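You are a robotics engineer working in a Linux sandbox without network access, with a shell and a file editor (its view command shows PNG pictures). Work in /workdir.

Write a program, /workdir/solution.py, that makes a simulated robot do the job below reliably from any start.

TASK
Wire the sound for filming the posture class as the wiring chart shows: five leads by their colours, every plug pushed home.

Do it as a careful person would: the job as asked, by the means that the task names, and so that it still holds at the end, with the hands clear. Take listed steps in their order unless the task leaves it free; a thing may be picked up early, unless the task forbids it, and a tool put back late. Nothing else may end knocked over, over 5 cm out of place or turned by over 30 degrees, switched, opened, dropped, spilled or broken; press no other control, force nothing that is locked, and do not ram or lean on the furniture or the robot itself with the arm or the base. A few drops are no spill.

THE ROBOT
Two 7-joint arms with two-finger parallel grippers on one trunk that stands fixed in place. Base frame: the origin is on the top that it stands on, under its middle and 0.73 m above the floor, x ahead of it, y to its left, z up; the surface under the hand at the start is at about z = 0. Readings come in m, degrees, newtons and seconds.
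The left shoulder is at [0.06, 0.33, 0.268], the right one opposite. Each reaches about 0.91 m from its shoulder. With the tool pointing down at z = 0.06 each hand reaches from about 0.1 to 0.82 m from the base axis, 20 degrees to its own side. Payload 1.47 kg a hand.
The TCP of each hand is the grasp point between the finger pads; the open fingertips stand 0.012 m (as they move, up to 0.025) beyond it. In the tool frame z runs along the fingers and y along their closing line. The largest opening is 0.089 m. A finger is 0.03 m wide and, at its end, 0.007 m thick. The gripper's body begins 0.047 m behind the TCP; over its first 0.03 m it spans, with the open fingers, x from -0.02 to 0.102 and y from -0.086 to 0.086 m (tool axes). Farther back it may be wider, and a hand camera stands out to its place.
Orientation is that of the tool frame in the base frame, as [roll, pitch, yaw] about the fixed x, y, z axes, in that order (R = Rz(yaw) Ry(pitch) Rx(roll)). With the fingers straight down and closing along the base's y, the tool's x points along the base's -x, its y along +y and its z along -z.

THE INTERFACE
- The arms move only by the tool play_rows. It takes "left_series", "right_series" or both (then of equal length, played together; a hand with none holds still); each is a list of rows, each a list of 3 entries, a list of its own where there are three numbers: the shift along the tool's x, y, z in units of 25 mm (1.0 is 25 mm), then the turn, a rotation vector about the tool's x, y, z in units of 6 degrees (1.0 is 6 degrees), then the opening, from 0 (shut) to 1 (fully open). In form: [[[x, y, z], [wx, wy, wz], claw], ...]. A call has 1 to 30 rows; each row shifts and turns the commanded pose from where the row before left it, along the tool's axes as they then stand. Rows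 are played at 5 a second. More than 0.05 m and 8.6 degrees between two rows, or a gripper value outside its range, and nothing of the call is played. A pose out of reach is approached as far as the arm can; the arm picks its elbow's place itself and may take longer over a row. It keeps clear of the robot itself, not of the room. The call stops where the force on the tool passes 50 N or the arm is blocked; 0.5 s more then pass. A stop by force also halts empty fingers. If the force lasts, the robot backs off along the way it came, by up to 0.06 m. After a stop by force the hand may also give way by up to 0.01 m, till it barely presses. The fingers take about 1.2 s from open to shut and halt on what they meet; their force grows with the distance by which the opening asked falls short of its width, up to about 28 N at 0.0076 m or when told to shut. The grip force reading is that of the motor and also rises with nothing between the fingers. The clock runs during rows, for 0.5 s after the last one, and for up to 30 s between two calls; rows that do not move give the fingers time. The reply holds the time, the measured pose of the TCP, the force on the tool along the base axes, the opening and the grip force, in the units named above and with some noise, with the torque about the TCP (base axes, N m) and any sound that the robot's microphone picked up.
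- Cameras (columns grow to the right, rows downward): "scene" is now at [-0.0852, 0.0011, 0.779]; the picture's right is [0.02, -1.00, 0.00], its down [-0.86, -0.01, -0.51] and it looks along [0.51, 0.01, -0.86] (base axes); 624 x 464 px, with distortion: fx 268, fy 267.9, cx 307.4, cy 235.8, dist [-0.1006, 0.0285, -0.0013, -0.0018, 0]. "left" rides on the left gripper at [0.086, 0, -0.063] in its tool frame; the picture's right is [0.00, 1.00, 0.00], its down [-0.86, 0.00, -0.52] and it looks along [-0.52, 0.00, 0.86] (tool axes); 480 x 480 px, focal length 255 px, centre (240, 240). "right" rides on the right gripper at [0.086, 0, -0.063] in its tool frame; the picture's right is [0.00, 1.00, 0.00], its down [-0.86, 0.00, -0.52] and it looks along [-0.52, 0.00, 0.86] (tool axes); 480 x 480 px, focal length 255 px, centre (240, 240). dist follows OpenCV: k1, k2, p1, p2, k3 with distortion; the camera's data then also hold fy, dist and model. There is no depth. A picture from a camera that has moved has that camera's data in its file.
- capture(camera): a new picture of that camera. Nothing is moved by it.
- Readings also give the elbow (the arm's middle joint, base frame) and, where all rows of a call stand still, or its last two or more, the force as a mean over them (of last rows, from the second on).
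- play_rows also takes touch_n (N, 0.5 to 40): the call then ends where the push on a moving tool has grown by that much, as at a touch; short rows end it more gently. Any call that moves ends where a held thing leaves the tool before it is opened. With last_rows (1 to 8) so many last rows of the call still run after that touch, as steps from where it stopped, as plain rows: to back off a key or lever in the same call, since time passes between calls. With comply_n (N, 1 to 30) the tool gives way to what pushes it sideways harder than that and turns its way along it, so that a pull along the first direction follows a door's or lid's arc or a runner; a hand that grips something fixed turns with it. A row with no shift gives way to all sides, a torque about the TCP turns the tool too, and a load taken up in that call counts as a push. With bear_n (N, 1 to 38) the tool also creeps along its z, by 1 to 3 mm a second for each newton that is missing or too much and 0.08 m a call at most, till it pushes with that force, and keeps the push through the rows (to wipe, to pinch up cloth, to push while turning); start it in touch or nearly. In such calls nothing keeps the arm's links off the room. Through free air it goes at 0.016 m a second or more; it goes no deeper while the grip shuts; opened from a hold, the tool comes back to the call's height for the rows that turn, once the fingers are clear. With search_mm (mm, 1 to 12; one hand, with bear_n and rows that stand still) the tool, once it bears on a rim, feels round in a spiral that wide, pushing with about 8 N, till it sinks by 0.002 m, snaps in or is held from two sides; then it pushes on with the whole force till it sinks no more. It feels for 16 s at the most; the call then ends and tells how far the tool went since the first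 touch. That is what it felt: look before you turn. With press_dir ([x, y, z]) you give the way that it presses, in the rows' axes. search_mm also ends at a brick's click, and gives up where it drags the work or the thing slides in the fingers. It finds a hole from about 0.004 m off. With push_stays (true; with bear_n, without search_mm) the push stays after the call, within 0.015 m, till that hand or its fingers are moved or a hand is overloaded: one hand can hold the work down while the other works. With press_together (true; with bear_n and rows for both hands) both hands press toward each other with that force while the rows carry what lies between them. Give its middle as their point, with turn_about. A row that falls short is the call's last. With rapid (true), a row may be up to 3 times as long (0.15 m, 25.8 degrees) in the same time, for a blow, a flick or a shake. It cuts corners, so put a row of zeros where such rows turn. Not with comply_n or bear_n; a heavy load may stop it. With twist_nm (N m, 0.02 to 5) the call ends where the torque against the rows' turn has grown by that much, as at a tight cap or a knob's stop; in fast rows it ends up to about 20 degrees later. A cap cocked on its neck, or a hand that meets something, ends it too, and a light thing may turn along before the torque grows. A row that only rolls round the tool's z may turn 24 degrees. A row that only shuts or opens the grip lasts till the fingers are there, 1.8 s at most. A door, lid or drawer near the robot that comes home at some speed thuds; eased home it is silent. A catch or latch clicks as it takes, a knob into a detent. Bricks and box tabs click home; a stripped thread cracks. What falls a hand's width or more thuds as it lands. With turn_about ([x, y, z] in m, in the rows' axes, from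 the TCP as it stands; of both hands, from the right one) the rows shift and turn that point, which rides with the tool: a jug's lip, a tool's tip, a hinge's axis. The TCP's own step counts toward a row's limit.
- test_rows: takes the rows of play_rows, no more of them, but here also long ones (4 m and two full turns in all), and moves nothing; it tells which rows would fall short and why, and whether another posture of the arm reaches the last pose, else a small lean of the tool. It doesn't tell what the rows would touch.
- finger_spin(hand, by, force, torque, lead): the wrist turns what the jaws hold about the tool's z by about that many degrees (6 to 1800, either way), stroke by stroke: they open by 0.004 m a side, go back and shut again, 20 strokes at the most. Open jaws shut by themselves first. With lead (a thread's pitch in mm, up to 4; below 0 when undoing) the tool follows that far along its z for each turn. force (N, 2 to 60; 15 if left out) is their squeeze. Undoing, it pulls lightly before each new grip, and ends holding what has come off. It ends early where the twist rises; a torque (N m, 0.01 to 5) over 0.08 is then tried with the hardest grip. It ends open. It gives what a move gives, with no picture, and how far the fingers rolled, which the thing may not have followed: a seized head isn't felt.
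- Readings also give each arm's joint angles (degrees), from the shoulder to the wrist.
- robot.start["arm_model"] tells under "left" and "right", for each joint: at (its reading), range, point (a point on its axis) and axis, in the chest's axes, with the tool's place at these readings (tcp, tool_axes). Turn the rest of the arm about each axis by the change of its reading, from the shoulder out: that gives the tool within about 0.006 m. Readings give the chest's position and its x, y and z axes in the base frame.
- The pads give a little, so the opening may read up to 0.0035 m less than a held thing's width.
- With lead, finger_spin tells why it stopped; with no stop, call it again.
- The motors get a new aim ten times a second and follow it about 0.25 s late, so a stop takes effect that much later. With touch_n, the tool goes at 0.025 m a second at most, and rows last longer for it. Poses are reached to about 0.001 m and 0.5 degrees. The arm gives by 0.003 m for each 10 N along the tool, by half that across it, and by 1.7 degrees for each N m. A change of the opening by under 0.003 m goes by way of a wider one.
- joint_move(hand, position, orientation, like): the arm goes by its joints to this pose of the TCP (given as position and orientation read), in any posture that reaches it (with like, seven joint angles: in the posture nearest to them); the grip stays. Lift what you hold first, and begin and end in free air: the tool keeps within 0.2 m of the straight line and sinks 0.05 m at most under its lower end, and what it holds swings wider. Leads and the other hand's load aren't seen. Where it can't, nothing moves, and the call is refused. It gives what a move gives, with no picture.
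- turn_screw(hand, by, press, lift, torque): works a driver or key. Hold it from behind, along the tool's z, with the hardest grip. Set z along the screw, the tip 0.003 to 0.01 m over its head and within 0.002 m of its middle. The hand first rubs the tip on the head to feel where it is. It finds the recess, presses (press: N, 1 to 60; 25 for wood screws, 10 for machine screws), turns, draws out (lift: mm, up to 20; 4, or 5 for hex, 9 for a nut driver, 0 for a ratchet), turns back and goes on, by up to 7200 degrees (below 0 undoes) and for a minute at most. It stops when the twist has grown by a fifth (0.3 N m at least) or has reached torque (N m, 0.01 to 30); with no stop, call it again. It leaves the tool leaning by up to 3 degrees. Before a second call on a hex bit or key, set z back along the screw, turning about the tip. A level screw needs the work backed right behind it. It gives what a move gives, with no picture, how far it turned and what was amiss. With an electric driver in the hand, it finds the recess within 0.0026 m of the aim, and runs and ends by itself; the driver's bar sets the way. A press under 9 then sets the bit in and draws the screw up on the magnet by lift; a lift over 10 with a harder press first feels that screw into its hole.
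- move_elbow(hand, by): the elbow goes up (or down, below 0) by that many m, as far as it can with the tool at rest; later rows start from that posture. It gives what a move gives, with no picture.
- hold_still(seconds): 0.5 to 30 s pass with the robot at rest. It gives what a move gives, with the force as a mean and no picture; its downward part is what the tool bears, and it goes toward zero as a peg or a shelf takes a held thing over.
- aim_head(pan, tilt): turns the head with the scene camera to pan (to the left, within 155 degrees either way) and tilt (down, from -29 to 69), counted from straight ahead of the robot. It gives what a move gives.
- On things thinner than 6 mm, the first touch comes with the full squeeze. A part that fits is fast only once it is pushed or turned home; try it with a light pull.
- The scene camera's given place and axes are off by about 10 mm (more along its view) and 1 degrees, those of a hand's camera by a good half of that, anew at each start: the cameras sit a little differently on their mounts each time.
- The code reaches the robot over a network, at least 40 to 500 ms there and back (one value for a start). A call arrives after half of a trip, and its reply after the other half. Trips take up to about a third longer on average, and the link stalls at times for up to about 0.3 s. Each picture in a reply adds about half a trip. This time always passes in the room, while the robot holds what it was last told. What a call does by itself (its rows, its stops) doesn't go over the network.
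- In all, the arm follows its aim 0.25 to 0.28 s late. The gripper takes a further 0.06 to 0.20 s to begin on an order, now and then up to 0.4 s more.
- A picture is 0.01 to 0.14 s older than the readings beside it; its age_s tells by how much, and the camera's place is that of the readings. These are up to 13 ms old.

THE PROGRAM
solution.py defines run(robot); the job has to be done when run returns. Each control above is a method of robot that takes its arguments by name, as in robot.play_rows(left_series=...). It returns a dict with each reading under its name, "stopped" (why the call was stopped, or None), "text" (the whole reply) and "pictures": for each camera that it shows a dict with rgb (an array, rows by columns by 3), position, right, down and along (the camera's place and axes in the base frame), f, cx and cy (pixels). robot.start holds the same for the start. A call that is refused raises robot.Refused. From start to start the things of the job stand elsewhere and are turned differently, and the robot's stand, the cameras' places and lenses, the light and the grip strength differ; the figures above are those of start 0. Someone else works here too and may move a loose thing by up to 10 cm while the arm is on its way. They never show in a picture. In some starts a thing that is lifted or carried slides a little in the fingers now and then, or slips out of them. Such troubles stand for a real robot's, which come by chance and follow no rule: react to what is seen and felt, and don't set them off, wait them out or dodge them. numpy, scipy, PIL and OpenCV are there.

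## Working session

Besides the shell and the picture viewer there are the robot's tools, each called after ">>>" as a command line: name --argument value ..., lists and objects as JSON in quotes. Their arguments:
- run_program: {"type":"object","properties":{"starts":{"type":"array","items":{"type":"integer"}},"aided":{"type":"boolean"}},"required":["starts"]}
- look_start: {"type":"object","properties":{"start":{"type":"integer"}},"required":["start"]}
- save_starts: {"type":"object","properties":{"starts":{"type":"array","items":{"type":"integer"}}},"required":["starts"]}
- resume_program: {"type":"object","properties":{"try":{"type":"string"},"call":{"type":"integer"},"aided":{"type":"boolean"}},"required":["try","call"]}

Start 0 reads:
time: 0.0
left_position: [0.3621, 0.1489, 0.3371]
left_orientation: [-180.0, 0.0, 180.0]
left_force: [-1.0, -0.1, 0.9]
left_torque: [0.0, 0.04, 0.03]
left_finger_gap: 0.0889
left_gripper_force: 0.0
left_joint angles: [61.5, -27.3, -23.6, 122.5, -10.7, 82.9, -138.4]
left_elbow: [0.0351, 0.4187, 0.5486]
right_position: [0.4281, -0.1763, 0.2594]
right_orientation: [-180.0, 0.0, -180.0]
right_force: [1.0, -1.0, 0.0]
right_torque: [-0.02, 0.0, 0.02]
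right_finger_gap: 0.0884
right_gripper_force: 0.1
right_joint angles: [82.3, -25.3, -51.5, 126.2, -20.7, 71.4, -139.5]
right_elbow: [0.0887, -0.4288, 0.5473]
chest position: [0.0001, -0.0, 0.2678]
chest axes: [[1.0, 0.0004, 0.0], [-0.0004, 1.0, 0.0], [0.0, 0.0, 1.0]]
head pan, tilt: [0.8, 59.6]
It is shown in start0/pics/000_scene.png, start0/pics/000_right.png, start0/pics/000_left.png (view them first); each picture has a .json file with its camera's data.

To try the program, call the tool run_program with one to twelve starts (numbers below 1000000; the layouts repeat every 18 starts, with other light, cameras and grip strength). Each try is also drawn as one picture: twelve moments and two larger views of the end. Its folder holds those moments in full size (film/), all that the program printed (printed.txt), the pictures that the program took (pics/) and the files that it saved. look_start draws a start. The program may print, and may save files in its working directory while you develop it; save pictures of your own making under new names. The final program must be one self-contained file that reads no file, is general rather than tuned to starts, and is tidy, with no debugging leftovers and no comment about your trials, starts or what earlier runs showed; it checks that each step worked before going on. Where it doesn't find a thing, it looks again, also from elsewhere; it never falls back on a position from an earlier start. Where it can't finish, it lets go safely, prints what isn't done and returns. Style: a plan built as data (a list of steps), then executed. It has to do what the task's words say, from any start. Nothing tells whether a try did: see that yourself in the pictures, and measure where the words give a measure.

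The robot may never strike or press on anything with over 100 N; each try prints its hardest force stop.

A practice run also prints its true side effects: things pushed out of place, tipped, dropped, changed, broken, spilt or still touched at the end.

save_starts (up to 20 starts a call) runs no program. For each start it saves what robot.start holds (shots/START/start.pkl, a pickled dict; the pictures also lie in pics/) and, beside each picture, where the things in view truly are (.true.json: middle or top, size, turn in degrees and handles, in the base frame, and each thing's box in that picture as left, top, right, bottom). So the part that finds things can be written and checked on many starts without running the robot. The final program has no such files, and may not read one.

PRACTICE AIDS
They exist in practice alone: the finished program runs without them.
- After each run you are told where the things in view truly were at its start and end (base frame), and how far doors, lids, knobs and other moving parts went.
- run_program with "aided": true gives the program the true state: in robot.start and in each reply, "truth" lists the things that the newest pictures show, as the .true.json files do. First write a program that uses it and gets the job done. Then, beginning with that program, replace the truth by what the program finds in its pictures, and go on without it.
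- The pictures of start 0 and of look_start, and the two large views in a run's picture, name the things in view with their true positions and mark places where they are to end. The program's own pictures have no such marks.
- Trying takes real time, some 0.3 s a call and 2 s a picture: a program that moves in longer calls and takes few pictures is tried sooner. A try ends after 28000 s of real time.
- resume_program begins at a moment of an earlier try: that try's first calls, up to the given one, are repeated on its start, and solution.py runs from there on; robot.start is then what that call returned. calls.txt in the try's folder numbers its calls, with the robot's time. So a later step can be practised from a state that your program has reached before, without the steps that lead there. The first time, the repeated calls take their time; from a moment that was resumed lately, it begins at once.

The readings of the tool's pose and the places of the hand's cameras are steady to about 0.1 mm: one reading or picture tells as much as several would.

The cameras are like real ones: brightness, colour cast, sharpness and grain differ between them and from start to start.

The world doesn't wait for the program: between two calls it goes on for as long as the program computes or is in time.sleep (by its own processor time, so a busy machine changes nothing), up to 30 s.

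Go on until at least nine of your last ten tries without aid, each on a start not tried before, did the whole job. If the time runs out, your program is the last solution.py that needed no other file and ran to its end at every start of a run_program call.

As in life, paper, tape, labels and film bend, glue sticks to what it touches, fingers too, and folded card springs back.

```bash
cd /workdir && ls -laR . | head -50 && cat start0/pics/*.json; nproc; free -g; python3 -V; pip list 2>/dev/null
```

```text
.:
total 16
drwxr-xr-x  4 agent agent 4096 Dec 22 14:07 .
drwxr-xr-x 22 root  root  4096 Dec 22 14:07 ..
drwxr-xr-x  2 agent agent 4096 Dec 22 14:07 pics
drwxr-xr-x  3 agent agent 4096 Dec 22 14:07 start0

./pics:
total 8
drwxr-xr-x 2 agent agent 4096 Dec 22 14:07 .
drwxr-xr-x 4 agent agent 4096 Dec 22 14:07 ..

./start0:
total 12
drwxr-xr-x 3 agent agent 4096 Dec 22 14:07 .
drwxr-xr-x 4 agent agent 4096 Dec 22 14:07 ..
drwxr-xr-x 2 agent agent 4096 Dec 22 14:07 pics

./start0/pics:
total 1040
drwxr-xr-x 2 agent agent   4096 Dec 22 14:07 .
drwxr-xr-x 3 agent agent   4096 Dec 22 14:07 ..
-rw-r--r-- 1 agent agent    196 Jan  1  1970 000_left.json
-rw-r--r-- 1 agent agent 336870 Jan  1  1970 000_left.png
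-rw-r--r-- 1 agent agent    194 Jan  1  1970 000_right.json
-rw-r--r-- 1 agent agent 320174 Jan  1  1970 000_right.png
-rw-r--r-- 1 agent agent    278 Jan  1  1970 000_scene.json
-rw-r--r-- 1 agent agent 378823 Jan  1  1970 000_scene.png
{"position": [0.276, 0.1483, 0.4009], "right": [-0.0003, 1.0, -0.0004], "down": [0.8557, 0.0005, 0.5175], "along": [0.5175, -0.0001, -0.8557], "f": 255.4, "cx": 240.0, "cy": 240.0, "age_s": 0.025}{"position": [0.3415, -0.1757, 0.3221], "right": [-0.0006, 1.0, -0.0004], "down": [0.8554, 0.0006, 0.5179], "along": [0.5179, -0.0, -0.8554], "f": 255.4, "cx": 240.0, "cy": 240.0, "age_s": 0.03}{"position": [-0.0852, 0.0011, 0.779], "right": [0.0151, -0.9999, 0.0], "down": [-0.8623, -0.0131, -0.5062], "along": [0.5062, 0.0077, -0.8624], "f": 268.0, "cx": 307.4, "cy": 235.8, "fy": 267.9, "dist": [-0.1006, 0.0285, -0.0013, -0.0018, 0], "model": "radial", "age_s": 0.046}2
               total        used        free      shared  buff/cache   available
Mem:               3           0           3           0           0           3
Swap:              0           0           0
Python 3.13.15
```

View /workdir/start0/pics/000_scene.png

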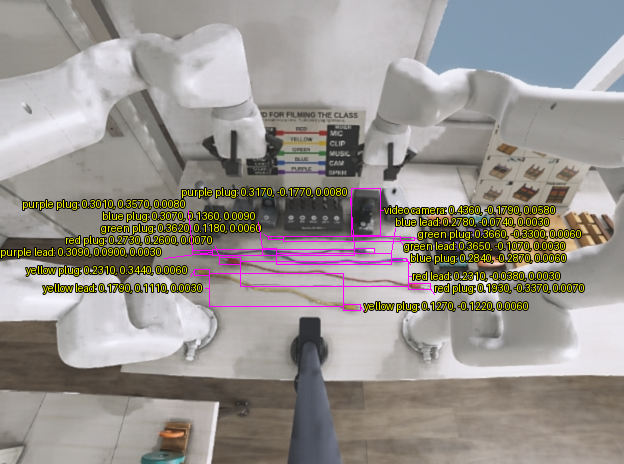

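View /workdir/start0/pics/000_right.png

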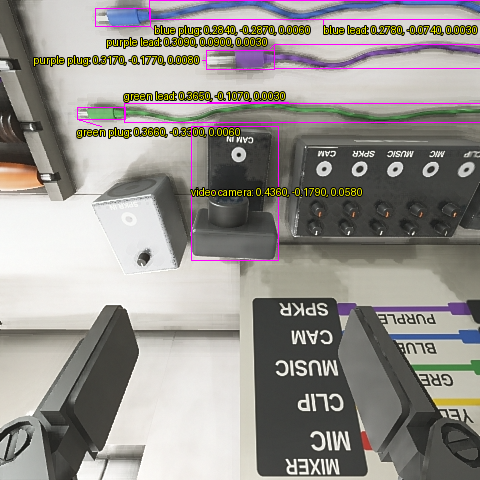

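View /workdir/start0/pics/000_left.png

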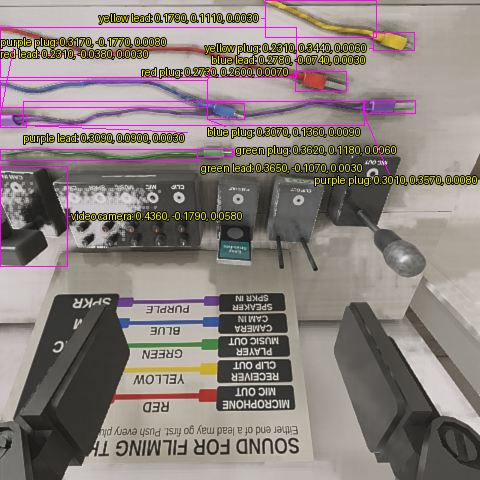

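>>> save_starts --starts '[0,1,2,3,4,5,6,7,8,9,10,11,12,13,14,15,16,17]'

```text
shots/0: start.pkl, pics/000_scene.true.json, pics/000_right.true.json, pics/000_left.true.json
shots/1: start.pkl, pics/000_scene.true.json, pics/000_right.true.json, pics/000_left.true.json
shots/2: start.pkl, pics/000_scene.true.json, pics/000_right.true.json, pics/000_left.true.json
shots/3: start.pkl, pics/000_scene.true.json, pics/000_right.true.json, pics/000_left.true.json
shots/4: start.pkl, pics/000_scene.true.json, pics/000_right.true.json, pics/000_left.true.json
shots/5: start.pkl, pics/000_scene.true.json, pics/000_right.true.json, pics/000_left.true.json
shots/6: start.pkl, pics/000_scene.true.json, pics/000_right.true.json, pics/000_left.true.json
shots/7: start.pkl, pics/000_scene.true.json, pics/000_right.true.json, pics/000_left.true.json
shots/8: start.pkl, pics/000_scene.true.json, pics/000_right.true.json, pics/000_left.true.json
shots/9: start.pkl, pics/000_scene.true.json, pics/000_right.true.json, pics/000_left.true.json
shots/10: start.pkl, pics/000_scene.true.json, pics/000_right.true.json, pics/000_left.true.json
shots/11: start.pkl, pics/000_scene.true.json, pics/000_right.true.json, pics/000_left.true.json
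shots/12: start.pkl, pics/000_scene.true.json, pics/000_right.true.json, pics/000_left.true.json
shots/13: start.pkl, pics/000_scene.true.json, pics/000_right.true.json, pics/000_left.true.json
shots/14: start.pkl, pics/000_scene.true.json, pics/000_right.true.json, pics/000_left.true.json
shots/15: start.pkl, pics/000_scene.true.json, pics/000_right.true.json, pics/000_left.true.json
shots/16: start.pkl, pics/000_scene.true.json, pics/000_right.true.json, pics/000_left.true.json
shots/17: start.pkl, pics/000_scene.true.json, pics/000_right.true.json, pics/000_left.true.json
```

```bash
cd /workdir && ls -R shots | head -40; python3 -c "
import numpy, scipy, cv2, PIL
print(numpy.__version__, scipy.__version__, cv2.__version__, PIL.__version__)
import importlib
for m in ['matplotlib','skimage','sklearn','torch','mujoco','numba']:
    try: importlib.import_module(m); print(m,'ok')
    except Exception as e: print(m,'no')
"; which gcc g++ tesseract; fc-list | head
```

```text
shots:
0
1
10
11
12
13
14
15
16
17
2
3
4
5
6
7
8
9

shots/0:
pics
start.pkl

shots/0/pics:
000_left.json
000_left.png
000_left.true.json
000_right.json
000_right.png
000_right.true.json
000_scene.json
000_scene.png
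000_scene.true.json

shots/1:
pics
start.pkl

shots/1/pics:
2.3.5 1.16.1 4.12.0 12.3.0
matplotlib no
skimage no
sklearn no
torch no
mujoco ok
numba nowhich: no gcc in (/usr/local/sbin:/usr/local/bin:/usr/sbin:/usr/bin:/sbin:/bin)
which: no g++ in (/usr/local/sbin:/usr/local/bin:/usr/sbin:/usr/bin:/sbin:/bin)
which: no tesseract in (/usr/local/sbin:/usr/local/bin:/usr/sbin:/usr/bin:/sbin:/bin)
bash: fc-list: command not found
```

```bash
cd /workdir && cat shots/0/pics/*.true.json; echo; python3 -c "
import pickle
d=pickle.load(open('shots/0/start.pkl','rb'))
for k,v in d.items():
    if k=='pictures':
        for c,p in v.items(): print(c,{a:(b if a!='rgb' else b.shape) for a,b in p.items()})
    else: print(repr(k),':',v)
"
```

```text
{"time_s": 0.0, "things": [{"name": "red lead", "centre": [0.231, -0.038, 0.003], "corners": [[0.197, -0.305, 0.007], [0.197, -0.305, 0.007], [0.267, 0.229, 0.007], [0.267, 0.229, 0.007]], "top_z": 0.007, "box": [0, 27, 296, 77]}, {"name": "red plug", "centre": [0.273, 0.26, 0.007], "size": [0.015, 0.015, 0.068], "yaw": -11.0, "tilt": 90, "foot_top_z": [-0.001, 0.016], "box": [295, 71, 346, 91]}, {"name": "red plug", "centre": [0.193, -0.337, 0.007], "size": [0.015, 0.015, 0.068], "yaw": 171.0, "tilt": 90, "foot_top_z": [-0.001, 0.016]}, {"name": "yellow lead", "centre": [0.179, 0.111, 0.003], "corners": [[0.132, -0.099, 0.006], [0.132, -0.099, 0.006], [0.226, 0.321, 0.006], [0.226, 0.321, 0.006]], "top_z": 0.006, "box": [265, 0, 376, 37]}, {"name": "yellow plug", "centre": [0.231, 0.344, 0.006], "size": [0.012, 0.012, 0.052], "yaw": 3.0, "tilt": 90, "foot_top_z": [0.0, 0.012], "box": [373, 32, 414, 50]}, {"name": "yellow plug", "centre": [0.127, -0.122, 0.006], "size": [0.012, 0.012, 0.052], "yaw": -5.0, "tilt": 90, "foot_top_z": [0.0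, 0.012]}, {"name": "green lead", "centre": [0.365, -0.107, 0.003], "corners": [[0.362, 0.094, 0.006], [0.366, -0.306, 0.006], [0.366, -0.306, 0.006], [0.362, 0.094, 0.006]], "top_z": 0.006, "box": [0, 149, 197, 160]}, {"name": "green plug", "centre": [0.362, 0.118, 0.006], "size": [0.012, 0.012, 0.052], "yaw": 4.0, "tilt": 90, "foot_top_z": [0.0, 0.012], "box": [197, 149, 232, 157]}, {"name": "green plug", "centre": [0.366, -0.33, 0.006], "size": [0.012, 0.012, 0.052], "yaw": 176.0, "tilt": 90, "foot_top_z": [0.0, 0.012]}, {"name": "blue lead", "centre": [0.278, -0.074, 0.003], "corners": [[0.283, -0.263, 0.006], [0.283, -0.263, 0.006], [0.3, 0.113, 0.007], [0.3, 0.113, 0.007]], "top_z": 0.007, "box": [0, 80, 207, 107]}, {"name": "blue plug", "centre": [0.307, 0.136, 0.009], "size": [0.012, 0.012, 0.052], "yaw": 4.0, "tilt": 93, "foot_top_z": [0.0, 0.017], "box": [207, 103, 244, 119]}, {"name": "blue plug", "centre": [0.284, -0.287, 0.006], "size": [0.012, 0.012, 0.052], "yaw": -179.0, "tilt": 90, "foot_top_z": [-0.001, 0.013]}, {"name": "purple lead", "centre": [0.309, 0.09, 0.003], "corners": [[0.302, 0.325, 0.007], [0.316, -0.145, 0.007], [0.316, -0.145, 0.007], [0.302, 0.325, 0.007]], "top_z": 0.007, "box": [23, 101, 364, 125]}, {"name": "purple plug", "centre": [0.301, 0.357, 0.008], "size": [0.015, 0.015, 0.068], "yaw": 179.0, "tilt": 90, "foot_top_z": [0.0, 0.015], "box": [363, 100, 415, 113]}, {"name": "purple plug", "centre": [0.317, -0.177, 0.008], "size": [0.015, 0.015, 0.068], "yaw": 166.0, "tilt": 90, "foot_top_z": [0.0, 0.015], "box": [0, 114, 26, 127]}, {"name": "video camera", "centre": [0.436, -0.179, 0.058], "size": [0.084, 0.11, 0.115], "yaw": -93.0, "tilt": 0, "foot_top_z": [0.0, 0.115], "box": [0, 166, 67, 266]}]}{"time_s": 0.0, "things": [{"name":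 "red lead", "centre": [0.231, -0.038, 0.003], "corners": [[0.197, -0.305, 0.007], [0.197, -0.305, 0.007], [0.267, 0.229, 0.007], [0.267, 0.229, 0.007]], "top_z": 0.007}, {"name": "red plug", "centre": [0.273, 0.26, 0.007], "size": [0.015, 0.015, 0.068], "yaw": -11.0, "tilt": 90, "foot_top_z": [-0.001, 0.016]}, {"name": "red plug", "centre": [0.193, -0.337, 0.007], "size": [0.015, 0.015, 0.068], "yaw": 171.0, "tilt": 90, "foot_top_z": [-0.001, 0.016]}, {"name": "yellow lead", "centre": [0.179, 0.111, 0.003], "corners": [[0.132, -0.099, 0.006], [0.132, -0.099, 0.006], [0.226, 0.321, 0.006], [0.226, 0.321, 0.006]], "top_z": 0.006}, {"name": "yellow plug", "centre": [0.231, 0.344, 0.006], "size": [0.012, 0.012, 0.052], "yaw": 3.0, "tilt": 90, "foot_top_z": [0.0, 0.012]}, {"name": "yellow plug", "centre": [0.127, -0.122, 0.006], "size": [0.012, 0.012, 0.052], "yaw": -5.0, "tilt": 90, "foot_top_z": [0.0, 0.012]}, {"name": "green lead", "centre": [0.365, -0.107, 0.003], "corners": [[0.362, 0.094, 0.006], [0.366, -0.306, 0.006], [0.366, -0.306, 0.006], [0.362, 0.094, 0.006]], "top_z": 0.006, "box": [124, 103, 480, 122]}, {"name": "green plug", "centre": [0.362, 0.118, 0.006], "size": [0.012, 0.012, 0.052], "yaw": 4.0, "tilt": 90, "foot_top_z": [0.0, 0.012]}, {"name": "green plug", "centre": [0.366, -0.33, 0.006], "size": [0.012, 0.012, 0.052], "yaw": 176.0, "tilt": 90, "foot_top_z": [0.0, 0.012], "box": [77, 107, 125, 119]}, {"name": "blue lead", "centre": [0.278, -0.074, 0.003], "corners": [[0.283, -0.263, 0.006], [0.283, -0.263, 0.006], [0.3, 0.113, 0.007], [0.3, 0.113, 0.007]], "top_z": 0.007, "box": [149, 0, 480, 19]}, {"name": "blue plug", "centre": [0.307, 0.136, 0.009], "size": [0.012, 0.012, 0.052], "yaw": 4.0, "tilt": 93, "foot_top_z": [0.0, 0.017]}, {"name": "blue plug",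 "centre": [0.284, -0.287, 0.006], "size": [0.012, 0.012, 0.052], "yaw": -179.0, "tilt": 90, "foot_top_z": [-0.001, 0.013], "box": [95, 8, 150, 26]}, {"name": "purple lead", "centre": [0.309, 0.09, 0.003], "corners": [[0.302, 0.325, 0.007], [0.316, -0.145, 0.007], [0.316, -0.145, 0.007], [0.302, 0.325, 0.007]], "top_z": 0.007, "box": [274, 44, 480, 68]}, {"name": "purple plug", "centre": [0.301, 0.357, 0.008], "size": [0.015, 0.015, 0.068], "yaw": 179.0, "tilt": 90, "foot_top_z": [0.0, 0.015]}, {"name": "purple plug", "centre": [0.317, -0.177, 0.008], "size": [0.015, 0.015, 0.068], "yaw": 166.0, "tilt": 90, "foot_top_z": [0.0, 0.015], "box": [206, 50, 274, 69]}, {"name": "video camera", "centre": [0.436, -0.179, 0.058], "size": [0.084, 0.11, 0.115], "yaw": -93.0, "tilt": 0, "foot_top_z": [0.0, 0.115], "box": [191, 126, 278, 260]}]}{"time_s": 0.0, "things": [{"name": "red lead", "centre": [0.231, -0.038, 0.003], "corners": [[0.197, -0.305, 0.007], [0.197, -0.305, 0.007], [0.267, 0.229, 0.007], [0.267, 0.229, 0.007]], "top_z": 0.007, "box": [240, 261, 408, 286]}, {"name": "red plug", "centre": [0.273, 0.26, 0.007], "size": [0.015, 0.015, 0.068], "yaw": -11.0, "tilt": 90, "foot_top_z": [-0.001, 0.016], "box": [219, 257, 240, 264]}, {"name": "red plug", "centre": [0.193, -0.337, 0.007], "size": [0.015, 0.015, 0.068], "yaw": 171.0, "tilt": 90, "foot_top_z": [-0.001, 0.016], "box": [408, 283, 430, 289]}, {"name": "yellow lead", "centre": [0.179, 0.111, 0.003], "corners": [[0.132, -0.099, 0.006], [0.132, -0.099, 0.006], [0.226, 0.321, 0.006], [0.226, 0.321, 0.006]], "top_z": 0.006, "box": [209, 273, 343, 306]}, {"name": "yellow plug", "centre": [0.231, 0.344, 0.006], "size": [0.012, 0.012, 0.052], "yaw": 3.0, "tilt": 90, "foot_top_z": [0.0, 0.012], "box": [194, 269, 209, 275]},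 {"name": "yellow plug", "centre": [0.127, -0.122, 0.006], "size": [0.012, 0.012, 0.052], "yaw": -5.0, "tilt": 90, "foot_top_z": [0.0, 0.012], "box": [343, 304, 360, 310]}, {"name": "green lead", "centre": [0.365, -0.107, 0.003], "corners": [[0.362, 0.094, 0.006], [0.366, -0.306, 0.006], [0.366, -0.306, 0.006], [0.362, 0.094, 0.006]], "top_z": 0.006, "box": [283, 236, 400, 241]}, {"name": "green plug", "centre": [0.362, 0.118, 0.006], "size": [0.012, 0.012, 0.052], "yaw": 4.0, "tilt": 90, "foot_top_z": [0.0, 0.012], "box": [268, 236, 283, 239]}, {"name": "green plug", "centre": [0.366, -0.33, 0.006], "size": [0.012, 0.012, 0.052], "yaw": 176.0, "tilt": 90, "foot_top_z": [0.0, 0.012], "box": [400, 237, 414, 240]}, {"name": "blue lead", "centre": [0.278, -0.074, 0.003], "corners": [[0.283, -0.263, 0.006], [0.283, -0.263, 0.006], [0.3, 0.113, 0.007], [0.3, 0.113, 0.007]], "top_z": 0.007, "box": [276, 253, 391, 264]}, {"name": "blue plug", "centre": [0.307, 0.136, 0.009], "size": [0.012, 0.012, 0.052], "yaw": 4.0, "tilt": 93, "foot_top_z": [0.0, 0.017], "box": [262, 248, 276, 255]}, {"name": "blue plug", "centre": [0.284, -0.287, 0.006], "size": [0.012, 0.012, 0.052], "yaw": -179.0, "tilt": 90, "foot_top_z": [-0.001, 0.013], "box": [391, 258, 406, 261]}, {"name": "purple lead", "centre": [0.309, 0.09, 0.003], "corners": [[0.302, 0.325, 0.007], [0.316, -0.145, 0.007], [0.316, -0.145, 0.007], [0.302, 0.325, 0.007]], "top_z": 0.007, "box": [212, 249, 354, 255]}, {"name": "purple plug", "centre": [0.301, 0.357, 0.008], "size": [0.015, 0.015, 0.068], "yaw": 179.0, "tilt": 90, "foot_top_z": [0.0, 0.015], "box": [192, 250, 212, 254]}, {"name": "purple plug", "centre": [0.317, -0.177, 0.008], "size": [0.015, 0.015, 0.068], "yaw": 166.0, "tilt": 90, "foot_top_z": [0.0, 0.015], "box":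 [354, 248, 374, 253]}, {"name": "video camera", "centre": [0.436, -0.179, 0.058], "size": [0.084, 0.11, 0.115], "yaw": -93.0, "tilt": 0, "foot_top_z": [0.0, 0.115], "box": [351, 188, 380, 235]}]}
'stopped' : None
'text' : time: 0.0
left_position: [0.3621, 0.1489, 0.3371]
left_orientation: [-180.0, 0.0, 180.0]
left_force: [-1.0, -0.1, 0.9]
left_torque: [0.0, 0.04, 0.03]
left_finger_gap: 0.0889
left_gripper_force: 0.0
left_joint angles: [61.5, -27.3, -23.6, 122.5, -10.7, 82.9, -138.4]
left_elbow: [0.0351, 0.4187, 0.5486]
right_position: [0.4281, -0.1763, 0.2594]
right_orientation: [-180.0, 0.0, -180.0]
right_force: [1.0, -1.0, 0.0]
right_torque: [-0.02, 0.0, 0.02]
right_finger_gap: 0.0884
right_gripper_force: 0.1
right_joint angles: [82.3, -25.3, -51.5, 126.2, -20.7, 71.4, -139.5]
right_elbow: [0.0887, -0.4288, 0.5473]
chest position: [0.0001, -0.0, 0.2678]
chest axes: [[1.0, 0.0004, 0.0], [-0.0004, 1.0, 0.0], [0.0, 0.0, 1.0]]
head pan, tilt: [0.8, 59.6]
'time' : 0.0
'left_position' : [0.3621, 0.1489, 0.3371]
'left_orientation' : [-180.0, 0.0, 180.0]
'left_force' : [-1.0, -0.1, 0.9]
'left_torque' : [0.0, 0.04, 0.03]
'left_finger_gap' : 0.0889
'left_gripper_force' : 0.0
'left_joint angles' : [61.5, -27.3, -23.6, 122.5, -10.7, 82.9, -138.4]
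'left_elbow' : [0.0351, 0.4187, 0.5486]
'right_position' : [0.4281, -0.1763, 0.2594]
'right_orientation' : [-180.0, 0.0, -180.0]
'right_force' : [1.0, -1.0, 0.0]
'right_torque' : [-0.02, 0.0, 0.02]
'right_finger_gap' : 0.0884
'right_gripper_force' : 0.1
'right_joint angles' : [82.3, -25.3, -51.5, 126.2, -20.7, 71.4, -139.5]
'right_elbow' : [0.0887, -0.4288, 0.5473]
'chest position' : [0.0001, -0.0, 0.2678]
'chest axes' : [[1.0, 0.0004, 0.0], [-0.0004, 1.0, 0.0], [0.0, 0.0, 1.0]]
'head pan, tilt' : [0.8, 59.6]
scene {'position': array([-0.0852,  0.0011,  0.779 ]), 'right': array([ 0.0151, -0.9999,  0.    ]), 'down': array([-0.8623, -0.0131, -0.5062]), 'along': array([ 0.5062,  0.0077, -0.8624]), 'f': 268.0, 'cx': 307.4, 'cy': 235.8, 'fy': 267.9, 'dist': array([-0.1006,  0.0285, -0.0013, -0.0018,  0.    ]), 'model': 'radial', 'age_s': 0.046, 'rgb': (464, 624, 3)}
right {'position': array([ 0.3415, -0.1757,  0.3221]), 'right': array([-6.e-04,  1.e+00, -4.e-04]), 'down': array([8.554e-01, 6.000e-04, 5.179e-01]), 'along': array([ 0.5179, -0.    , -0.8554]), 'f': 255.4, 'cx': 240.0, 'cy': 240.0, 'age_s': 0.03, 'rgb': (480, 480, 3)}
left {'position': array([0.276 , 0.1483, 0.4009]), 'right': array([-3.e-04,  1.e+00, -4.e-04]), 'down': array([8.557e-01, 5.000e-04, 5.175e-01]), 'along': array([ 5.175e-01, -1.000e-04, -8.557e-01]), 'f': 255.4, 'cx': 240.0, 'cy': 240.0, 'age_s': 0.025, 'rgb': (480, 480, 3)}
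'arm_model' : {'left': {'at': [61.5, -27.29, -23.59, 122.49, -10.66, 82.94, -138.36], 'range': [[-175.0, 175.0], [-116.0, 118.0], [-175.0, 175.0], [-3.0, 181.0], [-175.0, 175.0], [-95.0, 178.0], [-175.0, 175.0]], 'point': [[0.06, 0.33, 0.0], [0.06, 0.33, 0.0], [-0.0041, 0.4481, 0.2604], [0.0348, 0.4205, 0.2825], [0.3054, 0.1993, 0.316], [0.3054, 0.1993, 0.316], [0.3622, 0.1488, 0.219]], 'axis': [[0.0, 0.0, -1.0], [0.8788, 0.4771, 0.0], [0.2188, -0.403, -0.8887], [0.6357, 0.7498, -0.1835], [-0.7419, 0.6591, 0.1229], [0.6642, 0.7476, 0.0001], [-0.0001, 0.0, 1.0]], 'slides': [False, False, False, False, False, False, False], 'tcp': [0.3622, 0.1488, 0.0692], 'tool_axes': [[-1.0, -0.0003, -0.0001], [-0.0003, 1.0, 0.0], [0.0001, 0.0, -1.0]]}, 'right': {'at': [82.28, -25.32, -51.52, 126.21, -20.71, 71.37, -139.53], 'range': [[-175.0, 175.0], [-116.0, 118.0], [-175.0, 175.0], [-3.0, 181.0], [-175.0, 175.0], [-95.0, 178.0], [-175.0, 175.0]], 'point': [[0.06, -0.33, 0.0], [0.06, -0.33, 0.0], [0.0432, -0.4542, 0.2649], [0.0879, -0.4304, 0.2789], [0.3701, -0.2255, 0.2382], [0.3701, -0.2255, 0.2382], [0.4279, -0.1762, 0.1412]], 'axis': [[0.0, 0.0, 1.0], [-0.9909, 0.1343, 0.0], [-0.0574, -0.4239, 0.9039], [-0.5216, 0.7848, 0.3348], [0.7208, 0.6153, -0.3193], [-0.6493, 0.7605, -0.0002], [0.0003, -0.0001, -1.0]], 'slides': [False, False, False, False, False, False, False], 'tcp': [0.428, -0.1762, -0.0086], 'tool_axes': [[-1.0, -0.0004, -0.0003], [-0.0004, 1.0, -0.0001], [0.0003, -0.0001, -1.0]]}}
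```

```bash
cd /workdir && mkdir -p v && python3 -c "
import cv2, numpy as np
for g in range(3):
    ims=[cv2.imread(f'shots/{i}/pics/000_scene.png') for i in range(g*6,g*6+6)]
    cv2.imwrite(f'v/scenes{g}.png', np.vstack([np.hstack(ims[:3]),np.hstack(ims[3:])]))
"
```

```text
(no output)
```

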